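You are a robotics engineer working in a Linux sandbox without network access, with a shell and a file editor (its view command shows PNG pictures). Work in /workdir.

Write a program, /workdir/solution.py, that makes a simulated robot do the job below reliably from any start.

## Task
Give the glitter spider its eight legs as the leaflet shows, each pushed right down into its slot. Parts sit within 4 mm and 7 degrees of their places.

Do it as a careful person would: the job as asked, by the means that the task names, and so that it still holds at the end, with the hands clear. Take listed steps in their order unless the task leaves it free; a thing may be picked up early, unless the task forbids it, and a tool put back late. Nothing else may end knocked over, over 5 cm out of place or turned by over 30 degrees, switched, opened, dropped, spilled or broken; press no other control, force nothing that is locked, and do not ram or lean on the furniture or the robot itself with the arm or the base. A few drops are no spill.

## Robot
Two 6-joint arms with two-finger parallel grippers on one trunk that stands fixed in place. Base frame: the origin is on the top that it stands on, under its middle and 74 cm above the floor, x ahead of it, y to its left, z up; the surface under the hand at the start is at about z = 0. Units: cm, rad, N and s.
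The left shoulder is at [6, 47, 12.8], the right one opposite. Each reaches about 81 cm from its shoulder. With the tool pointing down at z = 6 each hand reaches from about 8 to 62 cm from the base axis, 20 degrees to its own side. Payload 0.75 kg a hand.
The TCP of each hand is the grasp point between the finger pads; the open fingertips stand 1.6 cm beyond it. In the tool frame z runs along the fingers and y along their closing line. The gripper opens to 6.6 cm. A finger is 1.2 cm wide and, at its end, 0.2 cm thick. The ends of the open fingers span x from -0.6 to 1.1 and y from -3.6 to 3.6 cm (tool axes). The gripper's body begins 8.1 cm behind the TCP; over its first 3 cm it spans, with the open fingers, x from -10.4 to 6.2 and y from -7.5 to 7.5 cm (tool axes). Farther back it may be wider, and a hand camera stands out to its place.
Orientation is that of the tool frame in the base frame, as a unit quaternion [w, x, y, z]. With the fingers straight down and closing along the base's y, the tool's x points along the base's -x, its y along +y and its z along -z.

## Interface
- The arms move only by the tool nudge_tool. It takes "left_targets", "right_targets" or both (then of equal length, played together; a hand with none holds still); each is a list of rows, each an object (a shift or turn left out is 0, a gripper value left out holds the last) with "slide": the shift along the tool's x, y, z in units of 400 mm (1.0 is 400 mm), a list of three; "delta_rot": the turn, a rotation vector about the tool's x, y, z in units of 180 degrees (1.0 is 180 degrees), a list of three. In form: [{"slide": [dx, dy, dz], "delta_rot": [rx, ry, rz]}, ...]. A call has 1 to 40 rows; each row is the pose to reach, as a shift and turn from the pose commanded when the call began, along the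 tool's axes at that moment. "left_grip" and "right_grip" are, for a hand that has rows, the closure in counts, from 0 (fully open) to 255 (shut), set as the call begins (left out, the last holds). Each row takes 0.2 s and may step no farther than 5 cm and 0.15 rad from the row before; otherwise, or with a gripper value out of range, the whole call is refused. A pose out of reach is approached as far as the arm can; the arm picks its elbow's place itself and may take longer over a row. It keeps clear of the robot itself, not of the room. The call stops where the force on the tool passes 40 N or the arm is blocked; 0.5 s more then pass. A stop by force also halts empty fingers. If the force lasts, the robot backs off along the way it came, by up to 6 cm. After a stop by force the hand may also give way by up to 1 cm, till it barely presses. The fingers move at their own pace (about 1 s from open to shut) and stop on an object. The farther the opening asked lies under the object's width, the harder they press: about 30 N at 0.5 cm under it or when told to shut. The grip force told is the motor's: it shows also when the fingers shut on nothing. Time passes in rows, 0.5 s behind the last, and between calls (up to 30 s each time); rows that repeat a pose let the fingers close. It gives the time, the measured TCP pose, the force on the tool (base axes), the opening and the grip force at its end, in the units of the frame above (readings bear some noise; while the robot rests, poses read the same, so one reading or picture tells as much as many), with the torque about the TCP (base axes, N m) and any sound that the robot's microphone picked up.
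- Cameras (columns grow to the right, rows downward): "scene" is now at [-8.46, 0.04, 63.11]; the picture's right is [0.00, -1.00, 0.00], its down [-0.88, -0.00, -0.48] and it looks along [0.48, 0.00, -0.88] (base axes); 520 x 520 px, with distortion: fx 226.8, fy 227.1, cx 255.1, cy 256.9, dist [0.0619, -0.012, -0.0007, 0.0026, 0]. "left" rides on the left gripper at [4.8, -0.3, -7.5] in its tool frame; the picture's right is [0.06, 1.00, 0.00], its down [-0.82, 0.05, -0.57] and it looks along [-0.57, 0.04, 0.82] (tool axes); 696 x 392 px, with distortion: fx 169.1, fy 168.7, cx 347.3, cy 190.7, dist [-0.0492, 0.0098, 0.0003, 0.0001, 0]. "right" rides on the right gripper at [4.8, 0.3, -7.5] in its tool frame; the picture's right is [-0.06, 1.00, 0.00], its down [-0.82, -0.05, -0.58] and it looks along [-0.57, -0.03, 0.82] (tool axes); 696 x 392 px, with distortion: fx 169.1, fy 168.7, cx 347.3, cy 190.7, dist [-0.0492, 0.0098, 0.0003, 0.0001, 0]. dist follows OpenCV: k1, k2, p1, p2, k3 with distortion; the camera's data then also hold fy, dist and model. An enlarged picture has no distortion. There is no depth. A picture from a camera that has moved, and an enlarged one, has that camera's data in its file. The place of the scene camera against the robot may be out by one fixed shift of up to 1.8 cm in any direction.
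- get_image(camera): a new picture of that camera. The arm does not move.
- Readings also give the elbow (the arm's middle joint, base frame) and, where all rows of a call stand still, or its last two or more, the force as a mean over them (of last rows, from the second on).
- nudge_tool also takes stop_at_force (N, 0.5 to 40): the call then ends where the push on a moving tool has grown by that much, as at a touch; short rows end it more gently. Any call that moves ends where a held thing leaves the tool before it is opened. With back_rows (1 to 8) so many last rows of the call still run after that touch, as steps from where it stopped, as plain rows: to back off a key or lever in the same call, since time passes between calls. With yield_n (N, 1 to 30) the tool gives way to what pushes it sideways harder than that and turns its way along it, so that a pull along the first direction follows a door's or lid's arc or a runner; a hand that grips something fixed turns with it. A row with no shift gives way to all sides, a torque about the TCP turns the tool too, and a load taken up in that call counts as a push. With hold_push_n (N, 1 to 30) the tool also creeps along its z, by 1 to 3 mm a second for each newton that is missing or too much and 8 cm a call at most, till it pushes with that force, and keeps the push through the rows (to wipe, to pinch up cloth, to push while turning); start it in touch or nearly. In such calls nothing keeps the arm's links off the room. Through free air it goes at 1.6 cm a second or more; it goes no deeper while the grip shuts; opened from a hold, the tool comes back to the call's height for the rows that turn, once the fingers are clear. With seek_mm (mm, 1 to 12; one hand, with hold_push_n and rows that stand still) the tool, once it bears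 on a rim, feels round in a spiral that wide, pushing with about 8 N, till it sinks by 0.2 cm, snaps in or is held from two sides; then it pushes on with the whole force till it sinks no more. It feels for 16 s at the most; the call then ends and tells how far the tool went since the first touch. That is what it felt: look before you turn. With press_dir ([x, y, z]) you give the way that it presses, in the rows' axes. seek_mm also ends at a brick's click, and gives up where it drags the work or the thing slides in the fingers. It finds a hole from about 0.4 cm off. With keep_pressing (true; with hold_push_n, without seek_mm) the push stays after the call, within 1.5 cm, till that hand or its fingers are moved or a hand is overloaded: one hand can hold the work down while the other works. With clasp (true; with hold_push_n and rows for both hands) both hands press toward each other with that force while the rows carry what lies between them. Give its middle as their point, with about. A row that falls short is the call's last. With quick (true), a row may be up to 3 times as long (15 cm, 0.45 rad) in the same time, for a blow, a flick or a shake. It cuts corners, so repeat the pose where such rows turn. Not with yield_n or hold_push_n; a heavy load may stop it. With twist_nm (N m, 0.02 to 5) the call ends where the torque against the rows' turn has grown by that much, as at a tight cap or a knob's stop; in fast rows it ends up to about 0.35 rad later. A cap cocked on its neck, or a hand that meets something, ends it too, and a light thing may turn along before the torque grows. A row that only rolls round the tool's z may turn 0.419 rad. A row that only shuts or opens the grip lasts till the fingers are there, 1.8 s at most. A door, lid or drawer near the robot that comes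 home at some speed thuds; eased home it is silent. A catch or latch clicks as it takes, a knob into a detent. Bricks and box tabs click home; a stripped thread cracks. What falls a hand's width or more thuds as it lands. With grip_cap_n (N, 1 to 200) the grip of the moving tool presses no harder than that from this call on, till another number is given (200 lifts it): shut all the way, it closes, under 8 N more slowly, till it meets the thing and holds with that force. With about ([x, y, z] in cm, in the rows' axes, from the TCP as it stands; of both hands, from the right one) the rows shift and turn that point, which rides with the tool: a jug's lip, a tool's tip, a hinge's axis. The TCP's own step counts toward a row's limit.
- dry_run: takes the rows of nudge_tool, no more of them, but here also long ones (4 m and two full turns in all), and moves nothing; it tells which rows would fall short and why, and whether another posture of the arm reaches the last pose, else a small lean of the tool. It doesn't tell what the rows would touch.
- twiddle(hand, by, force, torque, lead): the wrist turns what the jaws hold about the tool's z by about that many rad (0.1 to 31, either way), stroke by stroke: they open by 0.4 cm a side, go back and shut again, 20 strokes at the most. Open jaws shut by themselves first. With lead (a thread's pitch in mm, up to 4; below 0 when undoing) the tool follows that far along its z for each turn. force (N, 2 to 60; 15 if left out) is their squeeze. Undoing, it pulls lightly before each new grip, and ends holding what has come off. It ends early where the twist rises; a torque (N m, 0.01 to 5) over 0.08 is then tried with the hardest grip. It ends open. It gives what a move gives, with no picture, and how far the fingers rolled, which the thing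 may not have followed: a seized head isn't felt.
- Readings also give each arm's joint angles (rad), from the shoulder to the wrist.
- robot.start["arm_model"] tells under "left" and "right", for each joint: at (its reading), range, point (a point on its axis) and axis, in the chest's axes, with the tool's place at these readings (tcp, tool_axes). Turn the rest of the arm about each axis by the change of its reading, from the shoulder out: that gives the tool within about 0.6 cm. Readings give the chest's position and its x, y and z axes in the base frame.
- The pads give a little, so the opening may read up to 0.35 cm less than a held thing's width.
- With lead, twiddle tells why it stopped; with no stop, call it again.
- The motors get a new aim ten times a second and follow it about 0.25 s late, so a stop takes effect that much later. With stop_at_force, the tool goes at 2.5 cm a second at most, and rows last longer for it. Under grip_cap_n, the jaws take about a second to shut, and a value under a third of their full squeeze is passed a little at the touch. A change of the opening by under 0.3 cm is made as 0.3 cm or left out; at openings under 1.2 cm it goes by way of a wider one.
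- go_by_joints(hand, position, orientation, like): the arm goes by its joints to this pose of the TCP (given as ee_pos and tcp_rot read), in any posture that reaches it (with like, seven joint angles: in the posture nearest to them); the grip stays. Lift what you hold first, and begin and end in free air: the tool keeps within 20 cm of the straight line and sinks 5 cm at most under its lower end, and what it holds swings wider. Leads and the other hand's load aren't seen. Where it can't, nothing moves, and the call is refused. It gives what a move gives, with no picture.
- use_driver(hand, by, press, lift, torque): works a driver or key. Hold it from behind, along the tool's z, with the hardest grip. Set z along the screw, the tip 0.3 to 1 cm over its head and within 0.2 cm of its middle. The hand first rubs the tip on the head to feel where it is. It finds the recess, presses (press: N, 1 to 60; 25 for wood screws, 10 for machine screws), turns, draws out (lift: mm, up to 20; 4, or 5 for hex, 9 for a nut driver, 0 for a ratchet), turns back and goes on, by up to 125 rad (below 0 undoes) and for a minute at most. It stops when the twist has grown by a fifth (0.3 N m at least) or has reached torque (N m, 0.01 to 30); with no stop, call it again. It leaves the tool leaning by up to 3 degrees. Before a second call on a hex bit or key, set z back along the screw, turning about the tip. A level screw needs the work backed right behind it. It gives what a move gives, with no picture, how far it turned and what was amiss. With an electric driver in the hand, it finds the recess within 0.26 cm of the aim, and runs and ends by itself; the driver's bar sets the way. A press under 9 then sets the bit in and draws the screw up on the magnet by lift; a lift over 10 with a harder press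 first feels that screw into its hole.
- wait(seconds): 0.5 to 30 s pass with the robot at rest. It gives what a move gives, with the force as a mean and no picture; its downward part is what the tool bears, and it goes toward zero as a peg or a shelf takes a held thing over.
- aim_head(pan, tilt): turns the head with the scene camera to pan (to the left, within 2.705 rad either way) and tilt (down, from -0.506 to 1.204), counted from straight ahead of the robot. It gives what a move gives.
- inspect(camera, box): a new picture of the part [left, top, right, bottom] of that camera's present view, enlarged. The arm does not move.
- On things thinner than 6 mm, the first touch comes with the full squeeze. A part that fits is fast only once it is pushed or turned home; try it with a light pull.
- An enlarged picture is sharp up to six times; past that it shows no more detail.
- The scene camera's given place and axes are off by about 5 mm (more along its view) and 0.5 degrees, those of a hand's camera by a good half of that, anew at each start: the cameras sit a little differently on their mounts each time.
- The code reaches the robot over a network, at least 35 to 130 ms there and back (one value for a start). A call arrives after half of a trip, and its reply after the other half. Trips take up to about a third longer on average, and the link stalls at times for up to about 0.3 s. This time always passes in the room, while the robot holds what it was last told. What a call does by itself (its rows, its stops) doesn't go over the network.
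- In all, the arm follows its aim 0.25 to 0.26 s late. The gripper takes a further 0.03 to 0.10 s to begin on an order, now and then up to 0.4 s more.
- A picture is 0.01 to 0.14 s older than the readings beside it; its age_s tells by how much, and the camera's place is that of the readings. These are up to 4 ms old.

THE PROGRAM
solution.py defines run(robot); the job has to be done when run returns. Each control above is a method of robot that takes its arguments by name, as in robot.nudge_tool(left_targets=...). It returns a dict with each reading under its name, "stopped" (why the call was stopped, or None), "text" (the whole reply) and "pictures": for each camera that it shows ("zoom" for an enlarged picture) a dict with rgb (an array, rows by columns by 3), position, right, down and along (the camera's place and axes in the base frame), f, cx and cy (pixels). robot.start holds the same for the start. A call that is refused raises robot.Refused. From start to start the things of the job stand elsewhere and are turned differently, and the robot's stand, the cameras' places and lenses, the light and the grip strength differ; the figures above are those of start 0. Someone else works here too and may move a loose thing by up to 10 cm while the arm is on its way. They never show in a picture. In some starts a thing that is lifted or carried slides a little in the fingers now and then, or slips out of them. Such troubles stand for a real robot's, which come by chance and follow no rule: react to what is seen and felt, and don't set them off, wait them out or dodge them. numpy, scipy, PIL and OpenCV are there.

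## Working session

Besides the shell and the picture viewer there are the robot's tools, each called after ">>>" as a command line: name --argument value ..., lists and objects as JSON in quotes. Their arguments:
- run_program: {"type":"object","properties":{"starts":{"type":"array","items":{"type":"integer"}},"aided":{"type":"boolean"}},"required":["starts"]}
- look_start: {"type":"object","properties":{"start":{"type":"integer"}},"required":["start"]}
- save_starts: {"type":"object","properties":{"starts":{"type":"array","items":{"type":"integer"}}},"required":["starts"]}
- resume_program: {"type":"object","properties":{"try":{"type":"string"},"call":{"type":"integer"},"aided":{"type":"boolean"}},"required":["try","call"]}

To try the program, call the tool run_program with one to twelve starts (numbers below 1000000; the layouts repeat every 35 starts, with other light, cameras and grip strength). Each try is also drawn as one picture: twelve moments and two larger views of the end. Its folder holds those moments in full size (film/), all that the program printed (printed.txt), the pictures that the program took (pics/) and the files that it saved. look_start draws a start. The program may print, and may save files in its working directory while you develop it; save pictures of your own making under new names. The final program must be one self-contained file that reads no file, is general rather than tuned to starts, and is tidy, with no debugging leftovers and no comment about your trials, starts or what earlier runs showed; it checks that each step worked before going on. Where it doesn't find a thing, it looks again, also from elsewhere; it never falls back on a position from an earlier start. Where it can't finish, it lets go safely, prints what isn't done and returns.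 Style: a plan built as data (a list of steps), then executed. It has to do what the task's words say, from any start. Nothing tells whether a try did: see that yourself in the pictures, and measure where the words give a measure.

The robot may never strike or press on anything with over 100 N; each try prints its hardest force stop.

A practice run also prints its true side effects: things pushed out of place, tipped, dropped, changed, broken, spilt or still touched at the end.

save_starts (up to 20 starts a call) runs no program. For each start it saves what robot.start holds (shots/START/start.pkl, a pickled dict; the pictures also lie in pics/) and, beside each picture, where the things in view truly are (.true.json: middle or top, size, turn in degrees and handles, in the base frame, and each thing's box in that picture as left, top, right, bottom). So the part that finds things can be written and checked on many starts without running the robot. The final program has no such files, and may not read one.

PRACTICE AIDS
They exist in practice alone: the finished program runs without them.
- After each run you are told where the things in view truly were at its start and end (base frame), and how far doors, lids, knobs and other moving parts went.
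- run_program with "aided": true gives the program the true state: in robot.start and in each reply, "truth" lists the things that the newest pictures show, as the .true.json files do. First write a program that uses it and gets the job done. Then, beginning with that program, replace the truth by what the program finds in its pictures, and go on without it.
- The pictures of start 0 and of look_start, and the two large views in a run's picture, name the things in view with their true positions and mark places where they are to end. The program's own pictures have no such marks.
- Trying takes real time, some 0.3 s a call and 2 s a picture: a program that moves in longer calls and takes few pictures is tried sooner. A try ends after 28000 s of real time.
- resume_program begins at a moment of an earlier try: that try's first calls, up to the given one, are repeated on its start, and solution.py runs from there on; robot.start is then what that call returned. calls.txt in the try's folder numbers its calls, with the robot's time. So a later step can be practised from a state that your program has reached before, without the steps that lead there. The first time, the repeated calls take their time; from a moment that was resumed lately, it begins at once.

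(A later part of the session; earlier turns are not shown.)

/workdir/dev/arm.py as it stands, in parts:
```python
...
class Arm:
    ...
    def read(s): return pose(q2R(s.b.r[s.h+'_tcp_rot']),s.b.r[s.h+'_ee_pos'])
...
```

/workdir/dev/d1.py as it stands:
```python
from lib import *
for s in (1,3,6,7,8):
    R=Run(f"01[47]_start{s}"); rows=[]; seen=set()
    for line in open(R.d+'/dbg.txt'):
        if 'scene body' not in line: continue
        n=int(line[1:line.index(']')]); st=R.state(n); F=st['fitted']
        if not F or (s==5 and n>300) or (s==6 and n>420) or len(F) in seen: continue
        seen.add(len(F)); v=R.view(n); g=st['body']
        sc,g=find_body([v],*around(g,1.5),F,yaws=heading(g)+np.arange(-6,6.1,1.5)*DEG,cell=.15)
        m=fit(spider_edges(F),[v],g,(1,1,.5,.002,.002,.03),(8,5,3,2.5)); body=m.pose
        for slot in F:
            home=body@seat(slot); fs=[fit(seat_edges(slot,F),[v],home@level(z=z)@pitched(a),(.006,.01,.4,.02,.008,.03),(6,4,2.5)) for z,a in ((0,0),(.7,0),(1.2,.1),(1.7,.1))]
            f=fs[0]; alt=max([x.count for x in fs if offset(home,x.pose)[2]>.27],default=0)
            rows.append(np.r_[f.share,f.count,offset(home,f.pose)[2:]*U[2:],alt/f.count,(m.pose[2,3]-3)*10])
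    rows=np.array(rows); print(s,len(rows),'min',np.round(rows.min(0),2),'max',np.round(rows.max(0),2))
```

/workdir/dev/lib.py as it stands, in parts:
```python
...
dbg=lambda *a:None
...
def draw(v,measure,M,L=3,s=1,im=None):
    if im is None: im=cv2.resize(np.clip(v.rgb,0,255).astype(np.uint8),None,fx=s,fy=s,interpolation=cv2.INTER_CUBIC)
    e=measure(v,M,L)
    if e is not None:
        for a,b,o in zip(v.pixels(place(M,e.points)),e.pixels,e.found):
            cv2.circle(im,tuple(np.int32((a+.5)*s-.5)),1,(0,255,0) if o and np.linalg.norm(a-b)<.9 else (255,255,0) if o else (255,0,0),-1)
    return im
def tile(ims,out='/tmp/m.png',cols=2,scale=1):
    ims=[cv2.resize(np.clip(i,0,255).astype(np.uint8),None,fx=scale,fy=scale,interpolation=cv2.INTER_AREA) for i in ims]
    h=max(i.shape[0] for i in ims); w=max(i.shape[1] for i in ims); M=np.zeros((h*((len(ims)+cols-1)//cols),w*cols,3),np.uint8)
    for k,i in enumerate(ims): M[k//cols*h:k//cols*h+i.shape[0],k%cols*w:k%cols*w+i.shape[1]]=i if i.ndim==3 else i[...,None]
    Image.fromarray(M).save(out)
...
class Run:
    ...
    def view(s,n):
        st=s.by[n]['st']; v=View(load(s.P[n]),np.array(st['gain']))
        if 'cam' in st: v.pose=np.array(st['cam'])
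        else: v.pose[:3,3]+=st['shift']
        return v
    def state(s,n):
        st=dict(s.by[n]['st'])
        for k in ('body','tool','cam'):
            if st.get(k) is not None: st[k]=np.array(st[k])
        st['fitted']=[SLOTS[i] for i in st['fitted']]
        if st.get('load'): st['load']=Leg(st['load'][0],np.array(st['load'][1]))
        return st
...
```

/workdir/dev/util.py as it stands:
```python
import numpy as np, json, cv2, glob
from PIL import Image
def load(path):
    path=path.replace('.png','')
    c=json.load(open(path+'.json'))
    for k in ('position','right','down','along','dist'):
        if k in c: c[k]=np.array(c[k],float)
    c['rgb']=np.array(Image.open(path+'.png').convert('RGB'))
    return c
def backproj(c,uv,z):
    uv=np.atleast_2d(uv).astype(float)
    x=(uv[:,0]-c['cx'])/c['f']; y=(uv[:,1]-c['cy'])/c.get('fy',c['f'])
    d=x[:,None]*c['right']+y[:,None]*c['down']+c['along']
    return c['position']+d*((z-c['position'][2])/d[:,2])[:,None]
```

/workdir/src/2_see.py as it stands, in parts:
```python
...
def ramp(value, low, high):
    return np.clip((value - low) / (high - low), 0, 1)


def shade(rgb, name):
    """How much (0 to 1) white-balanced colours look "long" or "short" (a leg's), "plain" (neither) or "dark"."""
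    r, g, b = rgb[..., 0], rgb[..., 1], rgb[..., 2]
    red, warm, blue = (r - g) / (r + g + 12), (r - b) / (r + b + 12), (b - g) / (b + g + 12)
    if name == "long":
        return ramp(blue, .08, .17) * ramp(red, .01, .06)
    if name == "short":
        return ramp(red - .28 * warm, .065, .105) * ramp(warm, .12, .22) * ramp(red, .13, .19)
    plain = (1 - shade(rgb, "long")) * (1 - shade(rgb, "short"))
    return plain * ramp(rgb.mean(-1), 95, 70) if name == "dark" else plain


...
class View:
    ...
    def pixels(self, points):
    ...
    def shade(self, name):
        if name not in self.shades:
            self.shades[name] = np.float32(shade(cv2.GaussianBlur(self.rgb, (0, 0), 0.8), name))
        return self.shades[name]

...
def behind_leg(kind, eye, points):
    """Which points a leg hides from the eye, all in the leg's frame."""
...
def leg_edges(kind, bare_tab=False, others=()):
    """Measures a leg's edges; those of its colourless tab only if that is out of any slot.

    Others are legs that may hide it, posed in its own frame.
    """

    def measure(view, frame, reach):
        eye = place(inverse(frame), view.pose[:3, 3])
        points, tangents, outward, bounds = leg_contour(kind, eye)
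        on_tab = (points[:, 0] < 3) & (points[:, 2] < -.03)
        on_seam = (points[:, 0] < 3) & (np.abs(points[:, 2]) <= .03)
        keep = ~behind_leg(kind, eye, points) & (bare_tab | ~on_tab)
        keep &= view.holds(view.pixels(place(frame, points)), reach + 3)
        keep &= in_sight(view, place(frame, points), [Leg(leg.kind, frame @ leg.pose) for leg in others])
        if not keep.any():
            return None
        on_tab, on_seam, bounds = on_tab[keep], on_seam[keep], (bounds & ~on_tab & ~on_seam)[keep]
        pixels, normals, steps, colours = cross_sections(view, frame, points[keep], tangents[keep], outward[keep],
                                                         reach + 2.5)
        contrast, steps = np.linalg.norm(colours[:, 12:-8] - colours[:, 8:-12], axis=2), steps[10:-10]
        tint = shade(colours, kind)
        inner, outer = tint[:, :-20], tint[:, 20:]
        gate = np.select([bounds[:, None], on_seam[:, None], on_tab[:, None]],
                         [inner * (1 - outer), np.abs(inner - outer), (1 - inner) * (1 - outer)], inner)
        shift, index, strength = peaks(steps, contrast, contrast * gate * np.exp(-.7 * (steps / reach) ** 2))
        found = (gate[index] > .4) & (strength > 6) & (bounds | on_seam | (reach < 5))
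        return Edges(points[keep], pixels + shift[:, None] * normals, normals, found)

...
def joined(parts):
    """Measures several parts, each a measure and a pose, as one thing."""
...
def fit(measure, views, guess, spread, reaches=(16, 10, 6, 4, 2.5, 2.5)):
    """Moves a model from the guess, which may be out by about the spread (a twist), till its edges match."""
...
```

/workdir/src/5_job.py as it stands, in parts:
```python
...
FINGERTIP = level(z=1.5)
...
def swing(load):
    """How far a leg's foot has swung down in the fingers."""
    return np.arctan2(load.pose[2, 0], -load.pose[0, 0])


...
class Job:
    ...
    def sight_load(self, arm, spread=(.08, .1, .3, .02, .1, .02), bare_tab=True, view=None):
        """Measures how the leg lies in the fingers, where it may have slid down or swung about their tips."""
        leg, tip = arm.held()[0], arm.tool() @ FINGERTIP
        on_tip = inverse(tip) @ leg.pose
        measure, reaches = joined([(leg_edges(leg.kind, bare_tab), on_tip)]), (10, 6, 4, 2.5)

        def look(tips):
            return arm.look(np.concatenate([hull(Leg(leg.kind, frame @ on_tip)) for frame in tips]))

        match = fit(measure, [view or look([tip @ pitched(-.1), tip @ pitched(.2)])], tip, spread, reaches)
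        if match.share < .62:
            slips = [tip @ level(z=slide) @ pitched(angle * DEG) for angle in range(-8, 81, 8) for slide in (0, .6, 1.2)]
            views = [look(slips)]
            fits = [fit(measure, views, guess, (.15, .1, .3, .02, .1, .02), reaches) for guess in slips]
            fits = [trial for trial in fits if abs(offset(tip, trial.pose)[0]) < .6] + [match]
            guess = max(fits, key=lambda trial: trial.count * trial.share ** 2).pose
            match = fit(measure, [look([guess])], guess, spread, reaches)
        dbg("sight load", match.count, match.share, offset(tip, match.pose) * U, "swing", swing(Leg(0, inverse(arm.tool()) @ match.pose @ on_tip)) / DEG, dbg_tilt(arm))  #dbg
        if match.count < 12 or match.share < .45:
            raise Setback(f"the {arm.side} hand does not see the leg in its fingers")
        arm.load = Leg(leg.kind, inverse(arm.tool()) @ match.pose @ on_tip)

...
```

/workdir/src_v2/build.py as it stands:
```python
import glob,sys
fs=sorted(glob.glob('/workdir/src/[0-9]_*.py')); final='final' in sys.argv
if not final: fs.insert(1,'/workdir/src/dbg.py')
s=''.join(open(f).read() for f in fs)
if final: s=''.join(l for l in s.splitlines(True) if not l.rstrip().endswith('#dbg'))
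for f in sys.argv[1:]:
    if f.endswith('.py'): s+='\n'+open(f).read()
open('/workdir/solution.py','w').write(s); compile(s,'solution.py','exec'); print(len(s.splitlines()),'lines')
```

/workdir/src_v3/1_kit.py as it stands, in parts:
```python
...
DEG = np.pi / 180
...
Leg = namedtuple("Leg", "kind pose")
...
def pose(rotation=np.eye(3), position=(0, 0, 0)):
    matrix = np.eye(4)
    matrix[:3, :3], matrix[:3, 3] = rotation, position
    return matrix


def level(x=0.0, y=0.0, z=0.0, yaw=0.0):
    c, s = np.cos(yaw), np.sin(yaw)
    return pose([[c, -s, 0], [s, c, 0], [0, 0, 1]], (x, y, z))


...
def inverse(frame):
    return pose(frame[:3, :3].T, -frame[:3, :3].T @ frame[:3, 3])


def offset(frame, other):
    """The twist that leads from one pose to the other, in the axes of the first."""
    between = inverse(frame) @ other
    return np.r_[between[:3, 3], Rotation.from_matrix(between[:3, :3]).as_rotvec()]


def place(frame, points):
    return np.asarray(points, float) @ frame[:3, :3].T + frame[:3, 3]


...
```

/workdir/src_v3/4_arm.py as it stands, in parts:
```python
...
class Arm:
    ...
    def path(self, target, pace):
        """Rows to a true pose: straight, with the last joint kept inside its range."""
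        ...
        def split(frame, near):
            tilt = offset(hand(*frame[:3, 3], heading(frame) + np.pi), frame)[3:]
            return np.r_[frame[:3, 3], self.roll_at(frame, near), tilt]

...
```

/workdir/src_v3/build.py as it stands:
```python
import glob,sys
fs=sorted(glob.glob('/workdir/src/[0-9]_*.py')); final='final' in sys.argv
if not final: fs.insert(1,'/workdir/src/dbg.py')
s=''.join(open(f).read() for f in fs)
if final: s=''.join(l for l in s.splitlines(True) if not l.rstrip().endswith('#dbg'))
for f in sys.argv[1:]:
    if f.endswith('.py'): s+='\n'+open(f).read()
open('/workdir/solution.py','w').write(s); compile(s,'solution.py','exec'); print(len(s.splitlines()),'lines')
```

View /tmp/m.png

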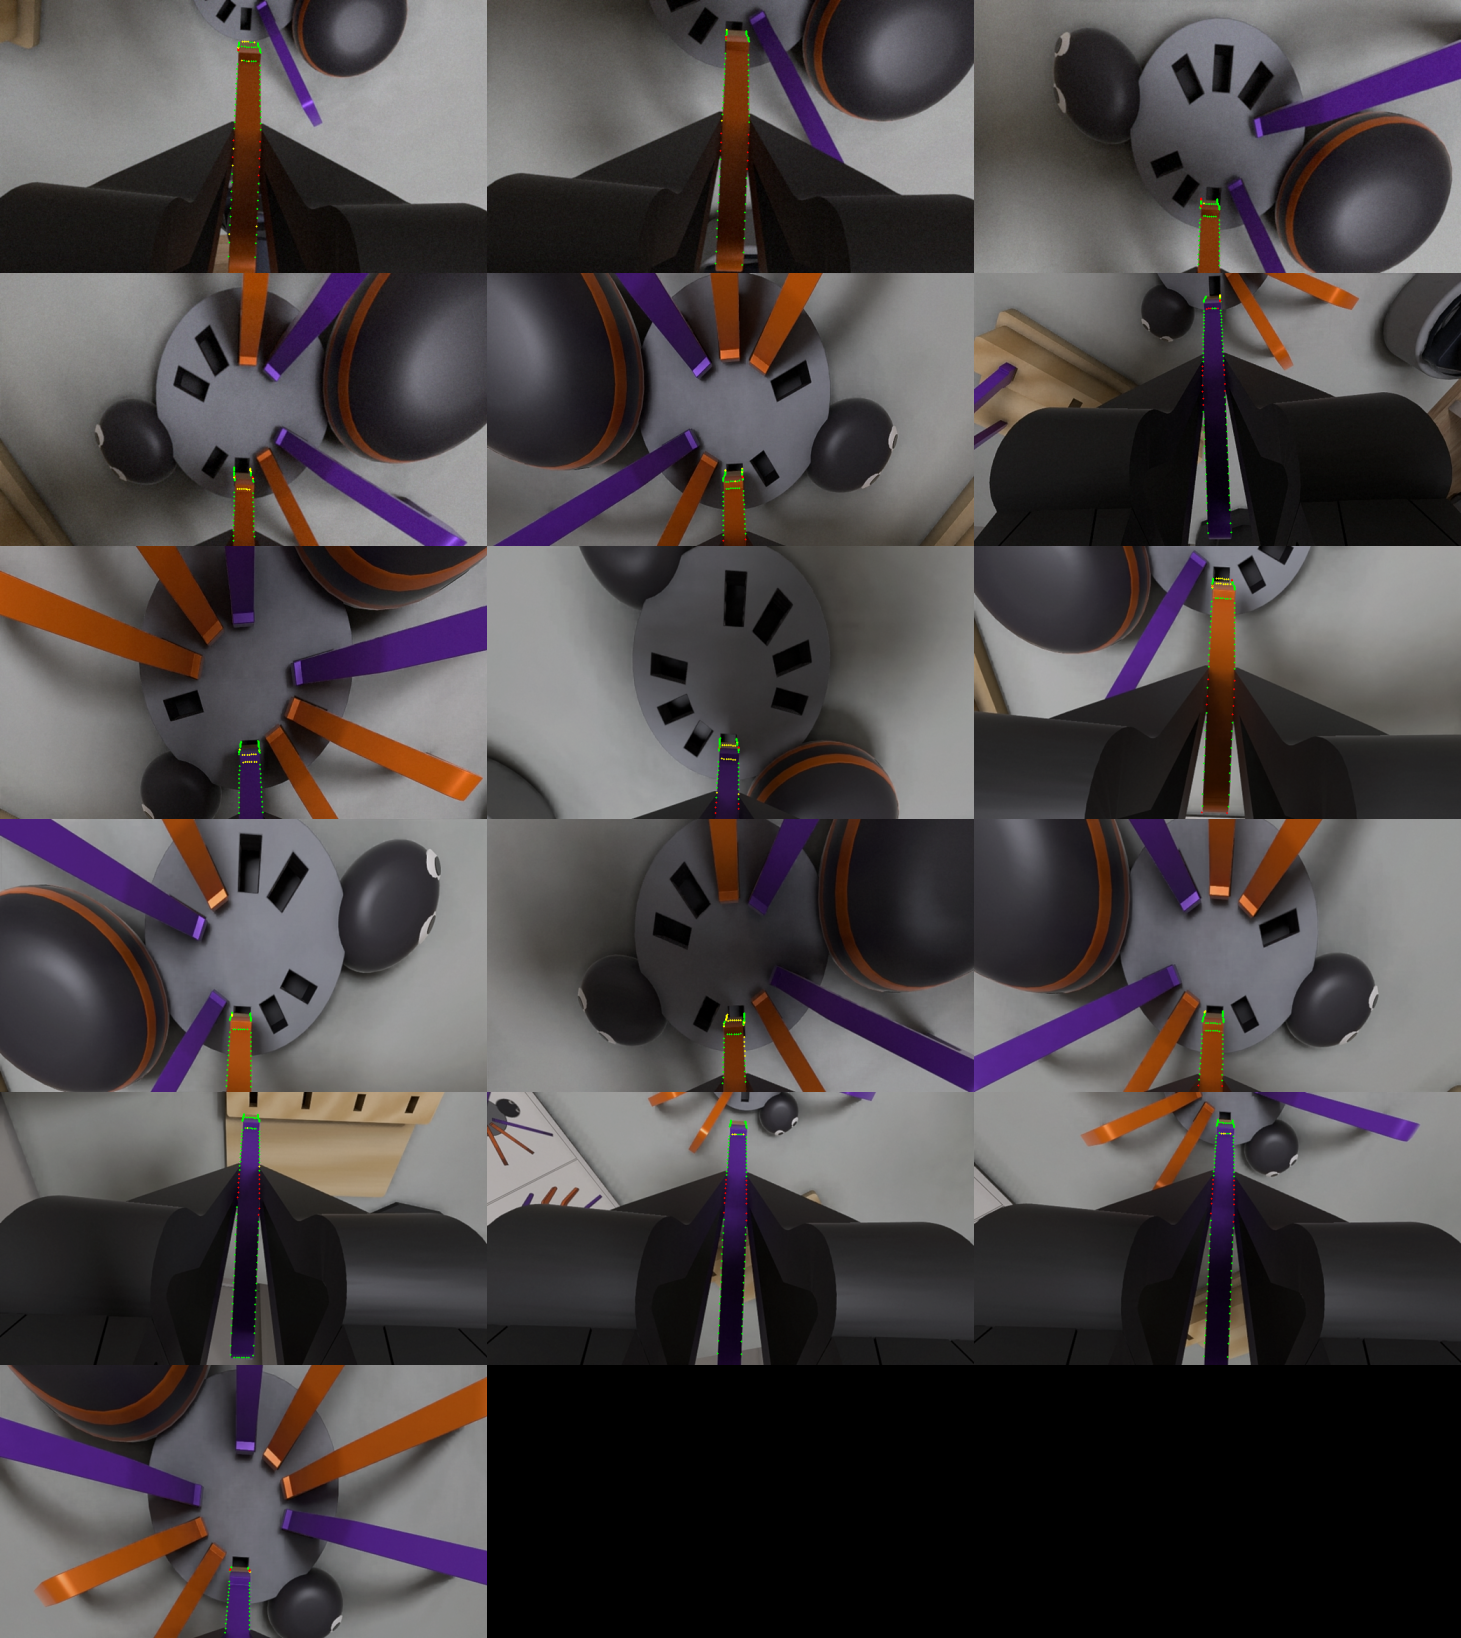

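```bash
cd /workdir && grep -n "sight load" -A14 runs/017_start8/dbg.txt | sed -n '1,200p' | awk 'NR>20 && NR<62' | cut -c1-140; diff src_v3/2_see.py src/2_see.py; diff src_v3/1_kit.py src/1_kit.py
```

```text
62-[118]   down [ 0.2  0.6  0.2  0.4 -0.1 -0.5] [0.1 1.7 6.9]
63-[119]   down [ 0.9  0.9 -0.   0.6 -0.4 -0.4] [-1.4  1.7 13.9]
--
66:[122] sight load 68 0.64 [ 0.1 -0.1 -0.7  0.3  2.  -0.3] swing 2.9 hand -1.6 true 0
67-[122]   in? [-0.7  0.3  1.4  0.3  1.7 -0.2]
68-[130] scene body 0.99 456 0.92
69-[130] seat rear left 167 0.83 [ 0.1 -0.   0.5  0.   0.7 -0.1]
70-[130] == add_leg Slot(name='rear right', bearing=-2.443460952792061, kind='long', thigh=(0.85, 4.0))
71-[134] scene body 1.0 461 0.91
72-[134] survey [ 20.6   0.5 103.7] true [20.5  0.7] 104 shift [-1.2 -0.2 -1.2] l(21,-19,-97) l(33,-20,-97) s(27,24,102) s(21,23,102) l(38,2
73-[134] ease 1.59
74-[138] sight leg 2.5 89 0.95 [-2.   2.8  0.3 -0.1  0.   0.2]
75-[140] sight leg 0.5 95 0.96 [-0.4 -0.3 -0.4 -0.1  0.   0. ]
76-[141] at leg [ 0.4  0.2  0.5 -0.1  0.1 -0. ]
77:[143] sight load 128 0.89 [0.2 0.2 0.4 0.1 0.  0.3] swing 0.27 hand 0.5 true 0
78:[149] sight load 151 0.9 [-0.1 -0.  -0.   0.1  0.5 -0.1] swing 0.74 hand 0.8 true 1
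79-[151] sight body 3 292 0.97 [ 0.3 -1.5 -1.1  0.   0.3  0.1]
80:[152] sight load 148 0.89 [ 0.1 -0.  -0.9  0.   0.9 -0. ] swing 1.62 hand -0.9 true 1
81-[154] sight body 1 278 0.97 [ 0.9 -0.1  1.2  0.   0.6  0.1]
82:[155] sight load 155 0.86 [ 0.2  0.   0.5  0.  -1.2 -0. ] swing 0.45 hand -1.8 true 2
83-[158] sight body 0.2 261 0.95 [ 0.3 -0.   0.   0.2  0.2 -0. ]
84:[158] sight load 63 0.84 [-0.3 -0.1  0.8 -0.  -0.1  0.1] swing 0.39 hand -1.0 true 1
85-[158]   hover [-2.   0.4 45.9  0.7 -0.1  0.1]
86-[159]   hover [-1.7 -0.8 40.2  0.6 -0.   0.1]
87-[160]   hover [-1.5 -0.5 36.6  0.7  0.   0.2]
88-[161]   hover [-0.4  0.7 30.8  0.7  0.   0.2]
89-[162]   hover [-0.2  0.3 24.9  0.6 -0.   0.2]
90-[162]   enter [-0.2  0.3 24.9  0.6 -0.   0.2] 0.0
91-[163]   enter [-0.1 -0.1 22.1  0.6  0.1  0.2] 0.4
92-[164]   enter [ 0.9  0.1 19.   0.7  0.1  0.1] 0.8
93-[165]   enter [-0.4  0.  15.9  0.7  0.4  0. ] 0.6
94-[166]   enter [-0.1  0.2 12.7  0.7  0.4  0. ] 1.1
95-[167]   down [-0.5 -0.   7.6  0.7  0.4  0.2] [-0.3  0.3  1.1]
96-[168]   down [-0.6  0.1  2.7  0.7  0.4  0.1] [-0.4  0.5  1.3]
97-[169]   down [-0.7  0.5  0.   0.7  0.4  0.1] [-0.5 -0.9  6.6]
98-[170]   down [-0.8  1.3 -0.1  1.1  0.4  0.1] [-1.1 -2.1 13.4]
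--
102:[174] sight load 126 0.88 [ 0.2  0.1 -1.   0.1  1.3 -0.2] swing 1.72 hand -0.7 true 0
103-[174]   in? [-0.8 -0.   1.3  0.5  1.2  0.3]
104-[182] scene body 0.99 575 0.86
105-[182] seat rear right 173 0.9 [-0.  -0.1  0.4  0.9 -0.2  0.5]
9a10
>     red, warm, blue = (r - g) / (r + g + 12), (r - b) / (r + b + 12), (b - g) / (b + g + 12)
11c12
<         return ramp((b - g) / (b + g + 12), .10, .22) * ramp((r - g) / (r + g + 12), 0, .06)
---
>         return ramp(blue, .08, .17) * ramp(red, .01, .06)
13c14
<         return ramp((r - g) / (r + g + 12), .19, .27) * ramp((r - b) / (r + b + 12), .42, .55)
---
>         return ramp(red - .28 * warm, .065, .105) * ramp(warm, .12, .22) * ramp(red, .13, .19)
144c145
< FLAT = 0.22  # the sine of the angle under which a leg's face loses its colour
---
> FLAT = 0.13  # the sine of the angle under which a leg's face loses its colour
236c237,238
<     facing = ((eye[[0, 2]] - outline) * normals).sum(1) > FLAT * distances
---
>     slants = ((eye[[0, 2]] - outline) * normals).sum(1) / distances
>     facing, vague = slants > FLAT, (slants <= FLAT) & (slants * lengths > .15)
248c250
<         if bounds or (facing[i] and normals[i] @ normals[i - 1] < .6):
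---
>         if (bounds and not vague[i] and not vague[i - 1]) or (facing[i] and normals[i] @ normals[i - 1] < .6):
266c268
<         keep = ~behind_leg(kind, eye, points) & (bare_tab | ~(on_tab | on_seam))
---
>         keep = ~behind_leg(kind, eye, points) & (bare_tab | ~on_tab)
```

```bash
cd /workdir/dev && cat > d4.py <<'E'
from lib import *
import re,pickle,os
cases=[]
if os.path.exists('/tmp/d4.pkl') and 'new' not in sys.argv: cases=pickle.load(open('/tmp/d4.pkl','rb'))
else:
  for name in [a for a in sys.argv[1:] if a!='new']:
    R=Run(name); L=open(R.d+'/dbg.txt').read().splitlines()
    for i,l in enumerate(L):
        m=re.match(r'\[(\d+)\] sight load',l)
        if not m or 'hover' not in L[i+1]: continue
        n=int(m[1]); st=R.state(n); nx=R.state(min(k for k in R.P if k>n))
        if not nx.get('load'): continue
        dn=[]
        for k in L[i+1:]:
            if 'sight' in k: break
            q=re.search(r'down \[(.*?)\] \[(.*?)\]',k)
            if q: dn.append((np.array(q[1].split(),float),float(q[2].split()[2])))
        if not dn: continue
        mid=min(dn,key=lambda d:abs(d[0][2]-5))[0]; zs=[d[0][2] for d in dn if d[1]>dn[0][1]+4]
        # the four pictures of the load before
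        ns=[int(re.match(r'\[(\d+)',k)[1]) for k in L[:i+1] if 'sight load' in k][-5:]
        cases.append((name,ns,nx['load'],mid,zs[0] if zs else dn[-1][0][2]))
  pickle.dump([(a,b,tuple(c),d,e) for a,b,c,d,e in cases],open('/tmp/d4.pkl','wb'))
Rs={}
def evaluate(spread=(.08,.1,.3,.02,.1,.02),verbose=False,reaches=(10,6,4,2.5),which=(1,2,3,4),last=None):
    out=[]
    for name,ns,old,mid,z in cases:
        old=Leg(*old); R=Rs.setdefault(name,None) or Run(name); Rs[name]=R
        load=R.state(ns[0])['load']
        for j in (0,)+tuple(which):
            n=ns[j]; st=R.state(n); v=R.view(n); tip=st['tool']@FINGERTIP; on=inverse(FINGERTIP)@load.pose
            f=fit(joined([(leg_edges(load.kind,j>0),on)]),[v],tip,(.3,.1,.2,.02,.002,.02) if j==0 else last if j==4 and last else spread,reaches)
            load=Leg(load.kind,inverse(st['tool'])@f.pose@on)
        t=level(z=-2); d=offset(old.pose@t,load.pose@t)*U
        out.append([mid[0],mid[1],z,mid[0]+d[0],mid[1]+d[1],z+d[2],swing(old)/DEG,swing(load)/DEG,f.share,f.count])
        if verbose: print(name[-2:],ns[-1],load.kind,np.round(out[-1],1))
    out=np.array(out); return out
if __name__=='__main__':
    o=evaluate(verbose=True); print('mean',o.mean(0),'\nstd',o.std(0))
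E
python3 d4.py new 017_start7 017_start8
```

```text
t7 118 long [-0.7  0.5  0.9  0.4  0.1 -9.1  6.2  0.1  0.7 52. ]
t7 176 long [-0.8 -0.1  1.1 -0.8 -0.1  1.   1.8  1.7  0.9 53. ]
t7 227 short [ 0.   0.2 -1.2 -2.4  0.1  0.6 -1.2  2.5  0.9 59. ]
t7 281 short [-0.7 -0.1  1.7 -0.4 -0.1  2.   1.2  0.5  0.9 62. ]
t7 331 short [-1.9 -0.8  2.7 -0.3 -0.3  2.4  3.7  1.1  0.8 61. ]
t7 382 short [-0.6  0.5  1.5 -0.8  0.8  2.1  0.9  0.9  0.8 60. ]
t7 436 long [-0.2 -0.3  1.4 -3.2 -0.5  2.   1.   4.6  0.8 45. ]
t7 489 long [-0.6 -1.6  0.7 -1.9 -1.7  2.   1.   3.1  0.7 57. ]
t8 107 long [-0.4  0.1  0.2 -2.2 -0.2 -1.3  0.9  3.9  0.8 47. ]
t8 158 long [-0.6  0.1  0.  -0.6  0.1 -0.1  0.4  0.3  0.8 68. ]
t8 215 short [-0.1 -0.3  0.6 -0.7 -0.3  2.   0.4  0.9  0.9 56. ]
t8 284 short [-0.2 -0.8  0.4 -0.3 -1.   0.2  1.8  2.1  1.  65. ]
t8 391 short [-0.7  0.1  1.4 -1.1  1.1  4.4  1.5  0.7  0.7 47. ]
t8 442 short [-0.2 -0.5  0.5 -1.5  0.1  1.3  1.8  3.8  0.9 55. ]
t8 495 long [ 0.  -0.6  0.9 -0.6 -0.6  1.8 -0.6  0.3  0.8 58. ]
t8 547 long [-0.9 -0.2 -4.  -0.2 -0.2  1.4 -0.5  1.   1.  63. ]
mean [-0.54 -0.24  0.55 -1.03 -0.17  0.79  1.28  1.72  0.83 56.75] 
std [0.45 0.52 1.44 0.94 0.63 2.83 1.69 1.41 0.09 6.45]
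```

```bash
cd /workdir/dev && cat > d5.py <<'E'
from lib import *
import pickle
cases=pickle.load(open('/tmp/d4.pkl','rb')); ims=[]
for ci in map(int,sys.argv[1:]):
    name,ns,old,mid,z=cases[ci]; R=Run(name); old=Leg(*old); n=ns[-1]; st=R.state(n); v=R.view(n)
    M=st['tool']@old.pose; me=leg_edges(old.kind,True)
    f=fit(joined([(me,inverse(FINGERTIP)@old.pose)]),[v],st['tool']@FINGERTIP,(.08,.1,.3,.02,.1,.02),(10,6,4,2.5))
    for MM in (M,f.pose@inverse(FINGERTIP)@old.pose):
        s=6; im=draw(v,me,MM,3,s); c=v.pixels(place(M,(-.9,0,.3)))
        im=np.pad(im,((300,300),(300,300),(0,0))); x,y=np.int32(c*s)+300; ims.append(im[y-150:y+210,x-125:x+125])
    eye=place(inverse(M),v.pose[:3,3]); print(ci,eye,(-eye[0]-.98)/np.linalg.norm(eye))
tile([np.clip(i*1.5,0,255) for i in ims],cols=6)
E
python3 d5.py 2 6 8 7 12 13
```

```text
2 [-3.52 -0.4  12.86] 0.19027959067120653
6 [-3.56  0.26 12.18] 0.2032580690454199
8 [-3.83 -0.19 11.5 ] 0.23527377649491368
7 [-4.14 -0.44 11.91] 0.2505564883066234
12 [-3.93  0.38 11.93] 0.23483988073098783
13 [-3.64 -0.1  11.78] 0.21566458121195262
```

View /tmp/m.png

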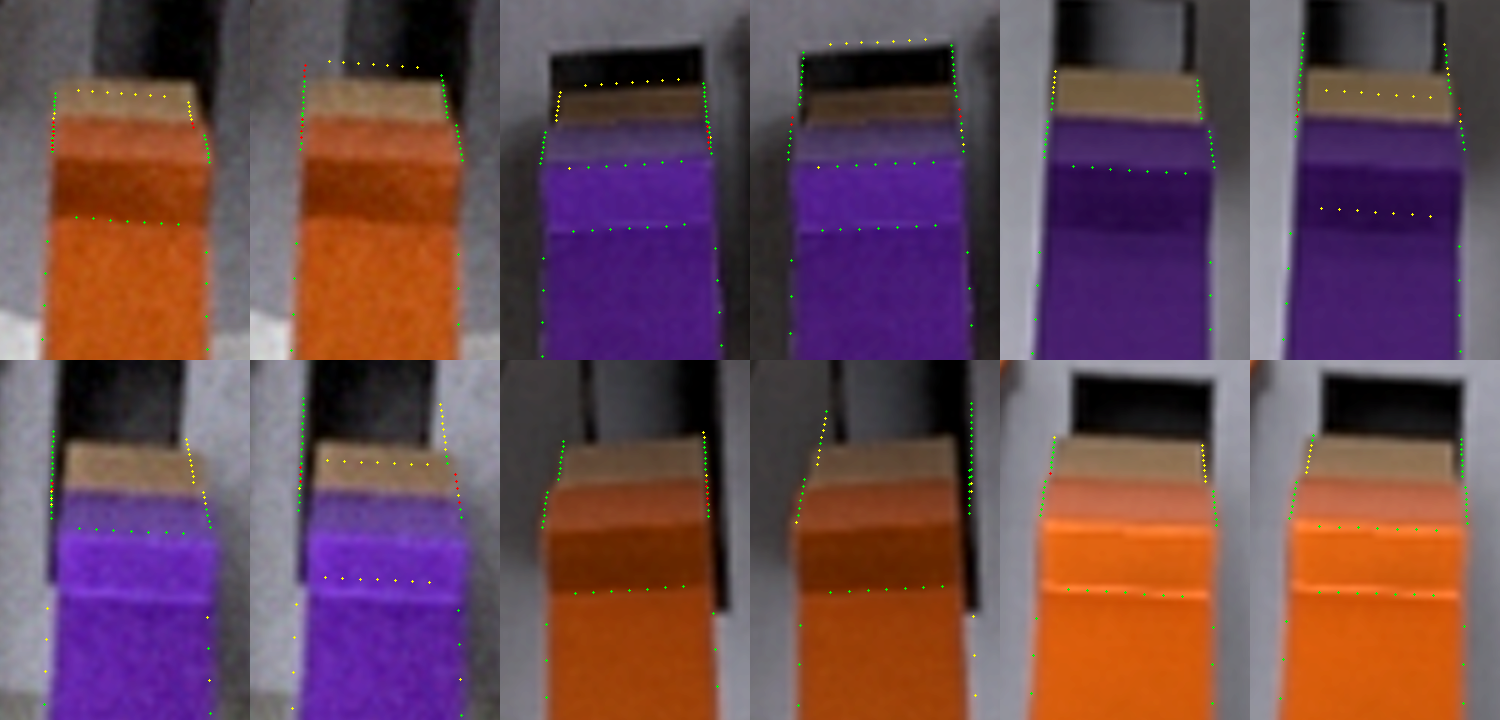

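```bash
cd /workdir && python3 - <<'E'
p='src/1_kit.py'; 
p='src/2_see.py'; s=open(p).read()
s=s.replace('''    """How much (0 to 1) white-balanced colours look "long" or "short" (a leg's), "plain" (neither) or "dark"."""''',
'''    """How much (0 to 1) balanced colours look "long" or "short" (a leg's), "plain" (neither), "wood" or "dark"."""''')
s=s.replace('''    return plain * ramp(rgb.mean(-1), 95, 70) if name == "dark" else plain
''','''    if name == "wood":
        return plain * ramp(warm, .08, .16)
    return plain * ramp(rgb.mean(-1), 95, 70) if name == "dark" else plain
''')
s=s.replace("keep = ~behind_leg(kind, eye, points) & (bare_tab | ~on_tab)","keep = ~behind_leg(kind, eye, points + .01 * outward) & (bare_tab | ~on_tab)")
s=s.replace('''        tint = shade(colours, kind)
''','''        tint = np.where(on_tab[:, None], shade(colours, "wood"), shade(colours, kind))
''')
s=s.replace('''        gate = np.select([bounds[:, None], on_seam[:, None], on_tab[:, None]],
                         [inner * (1 - outer), np.abs(inner - outer), (1 - inner) * (1 - outer)], inner)
''','''        gate = np.select([on_seam[:, None], bounds[:, None]], [np.abs(inner - outer), inner * (1 - outer)], inner)
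''')
s=s.replace("on_tab, on_seam, bounds = on_tab[keep], on_seam[keep], (bounds & ~on_tab & ~on_seam)[keep]","on_tab, on_seam, bounds = on_tab[keep], on_seam[keep], (bounds | on_tab)[keep]")
s=s.replace("Measures a leg's edges; those of its colourless tab only","Measures a leg's edges; those of its wooden tab only")
open(p,'w').write(s)
E
cd dev && python3 d4.py && python3 d5.py 2 6 8 7 12 13 >/dev/null
```

```text
t7 118 long [-0.7  0.5  0.9 -0.8  0.5  1.2  6.2  5.9  0.8 70. ]
t7 176 long [-0.8 -0.1  1.1 -0.4 -0.1  0.9  1.8  0.9  0.8 74. ]
t7 227 short [ 0.   0.2 -1.2 -1.2  0.4  0.5 -1.2  0.3  0.9 78. ]
t7 281 short [-0.7 -0.1  1.7 -0.4 -0.1  1.9  1.2  0.5  0.8 69. ]
t7 331 short [-1.9 -0.8  2.7 -0.3 -0.4  2.9  3.7  0.7  0.8 73. ]
t7 382 short [-0.6  0.5  1.5 -0.7  0.6  2.1  0.9  0.7  0.8 73. ]
t7 436 long [-0.2 -0.3  1.4  0.  -0.2  2.   1.   0.2  0.8 71. ]
t7 489 long [-0.6 -1.6  0.7 -0.4 -1.7  3.8  1.  -0.1  0.8 68. ]
t8 107 long [-0.4  0.1  0.2 -0.5  0.1  0.8  0.9  0.7  0.8 67. ]
t8 158 long [-0.6  0.1  0.  -0.6  0.1 -0.1  0.4  0.4  0.8 71. ]
t8 215 short [-0.1 -0.3  0.6 -0.5 -0.3  2.   0.4  0.4  0.9 77. ]
t8 284 short [-0.2 -0.8  0.4 -0.  -1.   0.2  1.8  1.4  0.9 77. ]
t8 391 short [-0.7  0.1  1.4 -0.9  1.1  4.9  1.5 -0.   0.7 59. ]
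t8 442 short [-0.2 -0.5  0.5 -0.2 -0.3  0.9  1.8  1.5  0.8 68. ]
t8 495 long [ 0.  -0.6  0.9 -0.2 -0.6  1.4 -0.6 -0.5  0.8 68. ]
t8 547 long [-0.9 -0.2 -4.  -0.2 -0.2  1.4 -0.5  1.   0.8 72. ]
mean [-0.54 -0.24  0.55 -0.45 -0.13  1.67  1.28  0.87  0.82 70.94] 
std [0.45 0.52 1.44 0.33 0.63 1.27 1.69 1.39 0.06 4.55]
```

View /tmp/m.png

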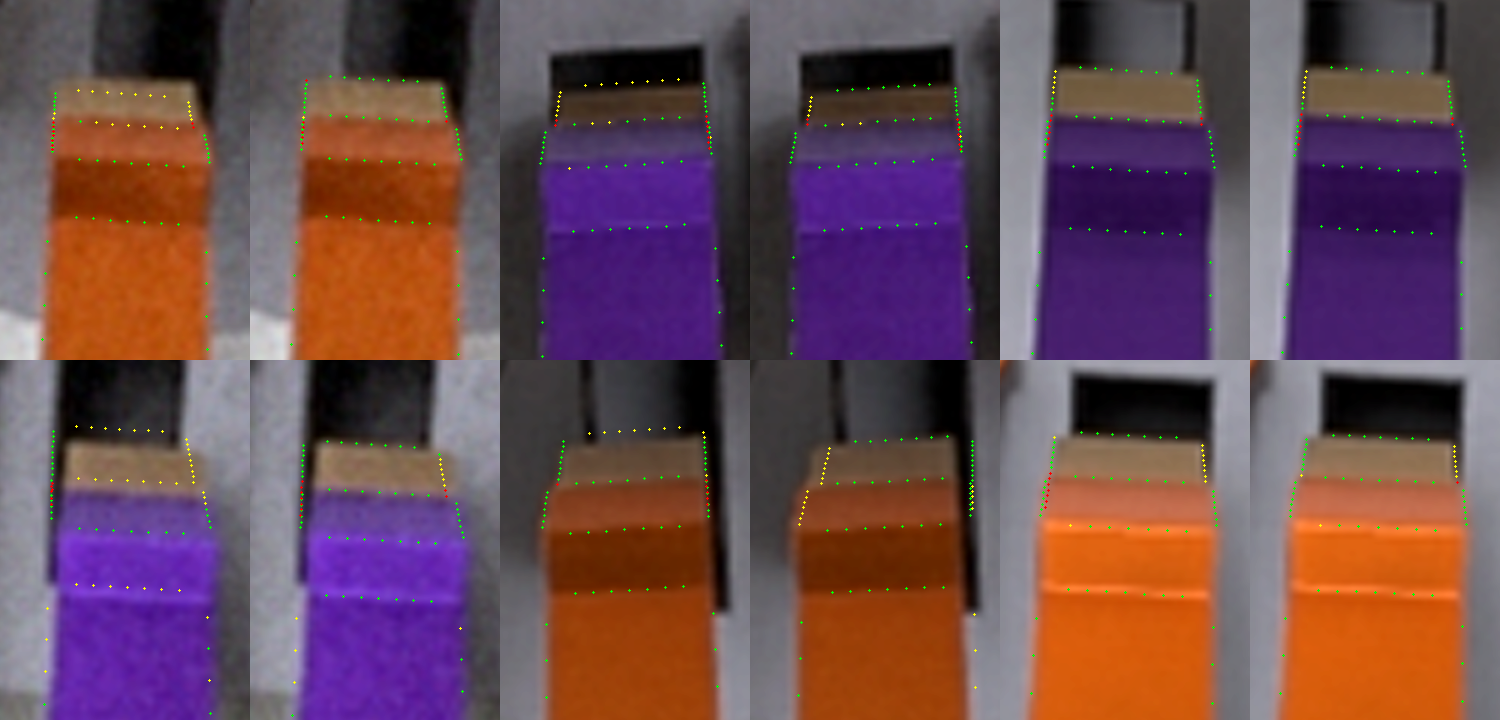

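```bash
cd /workdir && python3 - <<'E'
p='src/2_see.py'; s=open(p).read()
s=s.replace('''        contrast, steps = np.linalg.norm(colours[:, 12:-8] - colours[:, 8:-12], axis=2), steps[10:-10]
''','''        change, steps = colours[:, 12:-8] - colours[:, 8:-12], steps[10:-10]
        contrast = np.linalg.norm(change - change.mean(2, keepdims=True) * bounds[:, None, None], axis=2)
''')
s=s.replace("(strength > 6) & (bounds | on_seam | (reach < 5))","(strength > np.where(bounds, 3, 6)) & (bounds | on_seam | (reach < 5))")
open(p,'w').write(s)
E
cd dev && python3 d4.py | tail -18 && python3 d5.py 2 6 8 7 12 13 >/dev/null; python3 d1.py; python3 c8.py | grep share
```

```text
t7 118 long [-0.7  0.5  0.9 -1.   0.3  1.1  6.2  6.3  0.8 68. ]
t7 176 long [-0.8 -0.1  1.1 -0.3 -0.   0.1  1.8  1.1  0.8 75. ]
t7 227 short [ 0.   0.2 -1.2 -1.2  0.7 -0.2 -1.2  0.5  0.9 79. ]
t7 281 short [-0.7 -0.1  1.7 -0.4 -0.1  1.4  1.2  0.8  0.9 79. ]
t7 331 short [-1.9 -0.8  2.7 -0.6 -0.7  3.1  3.7  1.   0.9 77. ]
t7 382 short [-0.6  0.5  1.5 -0.8  0.7  1.9  0.9  1.1  0.9 79. ]
t7 436 long [-0.2 -0.3  1.4  0.2 -0.5  0.7  1.   0.5  0.9 78. ]
t7 489 long [-0.6 -1.6  0.7 -0.1 -1.   1.8  1.   0.4  0.8 73. ]
t8 107 long [-0.4  0.1  0.2 -0.3  0.1 -0.   0.9  0.8  0.8 73. ]
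t8 158 long [-0.6  0.1  0.  -0.8  0.1  0.2  0.4  0.6  0.8 73. ]
t8 215 short [-0.1 -0.3  0.6 -0.4 -0.2  1.4  0.4  0.6  0.9 77. ]
t8 284 short [-0.2 -0.8  0.4 -0.1 -0.9  0.1  1.8  1.6  0.9 78. ]
t8 391 short [-0.7  0.1  1.4 -0.1  0.1  1.7  1.5  0.2  0.9 77. ]
t8 442 short [-0.2 -0.5  0.5 -0.2 -0.3  0.9  1.8  1.6  1.  76. ]
t8 495 long [ 0.  -0.6  0.9 -0.3 -0.5  1.1 -0.6 -0.1  0.9 75. ]
t8 547 long [-0.9 -0.2 -4.  -0.1 -0.2  0.3 -0.5  1.3  0.8 72. ]
mean [-0.54 -0.24  0.55 -0.41 -0.15  0.96  1.28  1.14  0.87 75.56] 
std [0.45 0.52 1.44 0.36 0.48 0.87 1.69 1.41 0.04 3.  ]
1 28 min [ 0.56 80.   -0.89 -0.33 -0.22 -1.51  0.    4.48] max [  1.   205.     1.17   1.07   0.5    1.52   1.14   6.87]
3 28 min [ 0.49 98.   -0.89 -0.85 -0.74 -1.73  0.64  0.55] max [  0.99 179.     2.54   0.58   0.61   1.71   1.     3.94]
6 15 min [  0.78 123.    -1.19  -0.5   -0.09  -1.74   0.62   0.77] max [  1.   185.     1.59   0.54   0.73   1.56   0.91   5.92]
7 36 min [  0.61 105.    -0.95  -0.84  -0.49  -1.33   0.     0.07] max [  0.97 202.     1.69   1.     0.59   2.43   0.93   2.55]
8 36 min [  0.72 105.    -0.6   -0.33  -0.93  -0.58   0.    -0.19] max [  0.99 208.     0.82   0.67   0.47   1.02   0.99   1.83]
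1 7 share [0.81 0.86 0.86] rms [2.5 5.9 0.9 0.7 0.5 0.4 0.6 0.4 0.4]
2 3 share [0.89 0.94 0.89] rms [2.8 3.  0.7 1.  0.9 0.3 0.2 0.3 0.3]
3 8 share [0.91 0.92 0.9 ] rms [4.2 3.2 0.6 0.6 1.  0.4 0.6 0.5 0.3]
5 4 share [0.87 0.86 0.85] rms [6.5 7.  0.5 0.5 0.3 0.4 0.8 0.3 0.4]
6 6 share [0.93 0.92 0.85] rms [3.6 4.1 0.8 0.4 0.3 0.4 0.4 0.3 0.3]
```

View /tmp/m.png

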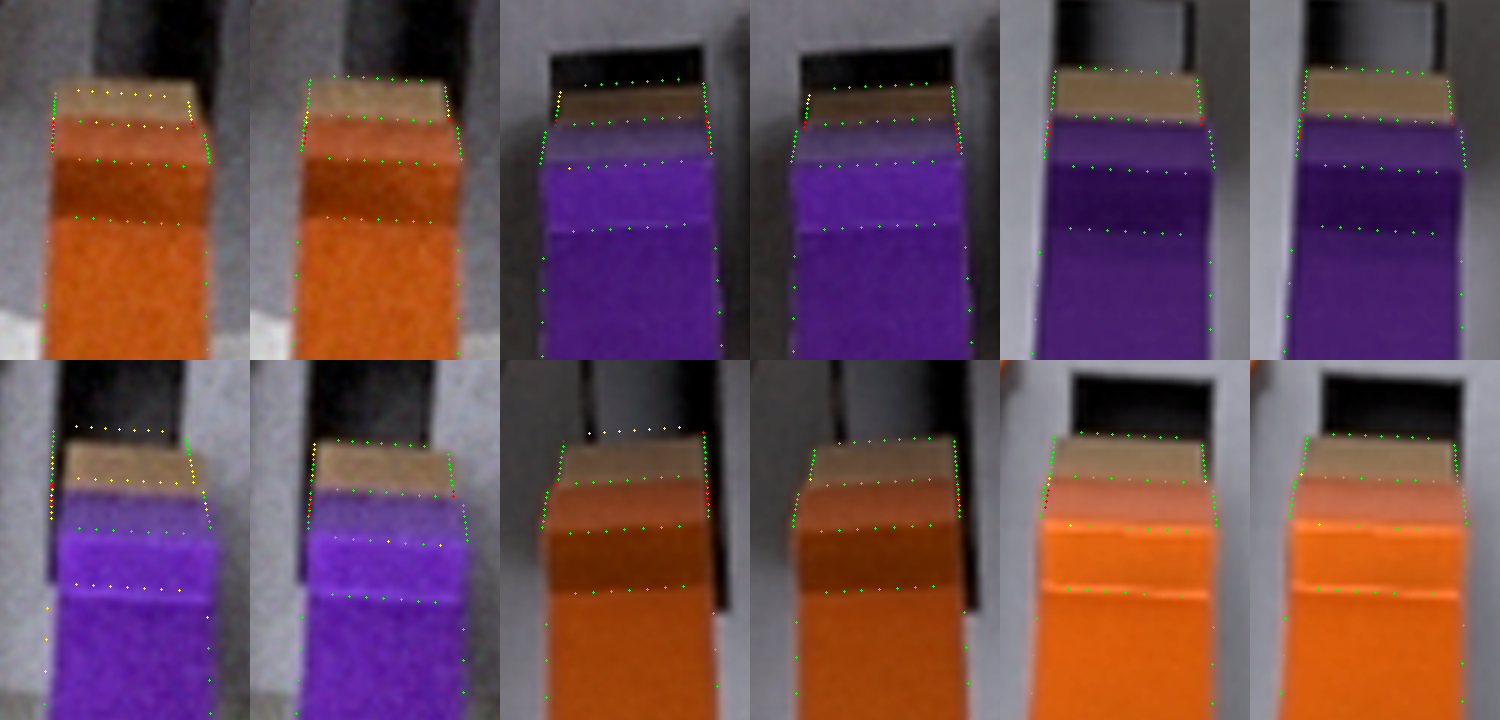

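```bash
cd /workdir && sed -i 's/if match.count < 12 or match.share < .45:/if match.count < 25 or match.share < .45:/' src/5_job.py && cd dev && python3 b6.py 2>&1 | tail -22; cd .. && python3 src/build.py
```

```text
35 0.88 8 [0.66 0.52 1.01] [] 0.0
36 0.95 8 [0.25 0.32 2.05] [] 0.0
37 0.92 8 [0.35 0.61 1.1 ] [] 0.0
38 0.92 8 [0.44 0.39 0.77] [] 0.0
42 0.95 8 [0.22 0.25 1.4 ] [] 0.0
44 0.89 8 [0.28 0.18 0.98] [] 0.0
49 0.91 8 [0.35 0.21 1.69] [] 0.0
51 0.92 8 [0.55 0.48 0.85] [] 0.0
53 0.88 8 [0.32 0.43 1.02] [] 0.0
56 0.93 8 [0.38 0.4  1.22] [] 0.0
59 0.94 8 [0.24 0.38 0.47] [] 0.0
60 0.94 8 [0.23 0.36 1.49] [] 0.0
61 0.73 8 [0.55 0.65 1.6 ] [] 0.0
65 0.93 8 [0.39 0.21 0.56] [] 0.0
69 0.93 8 [0.43 0.26 1.15] [] 0.0
1352 lines
```

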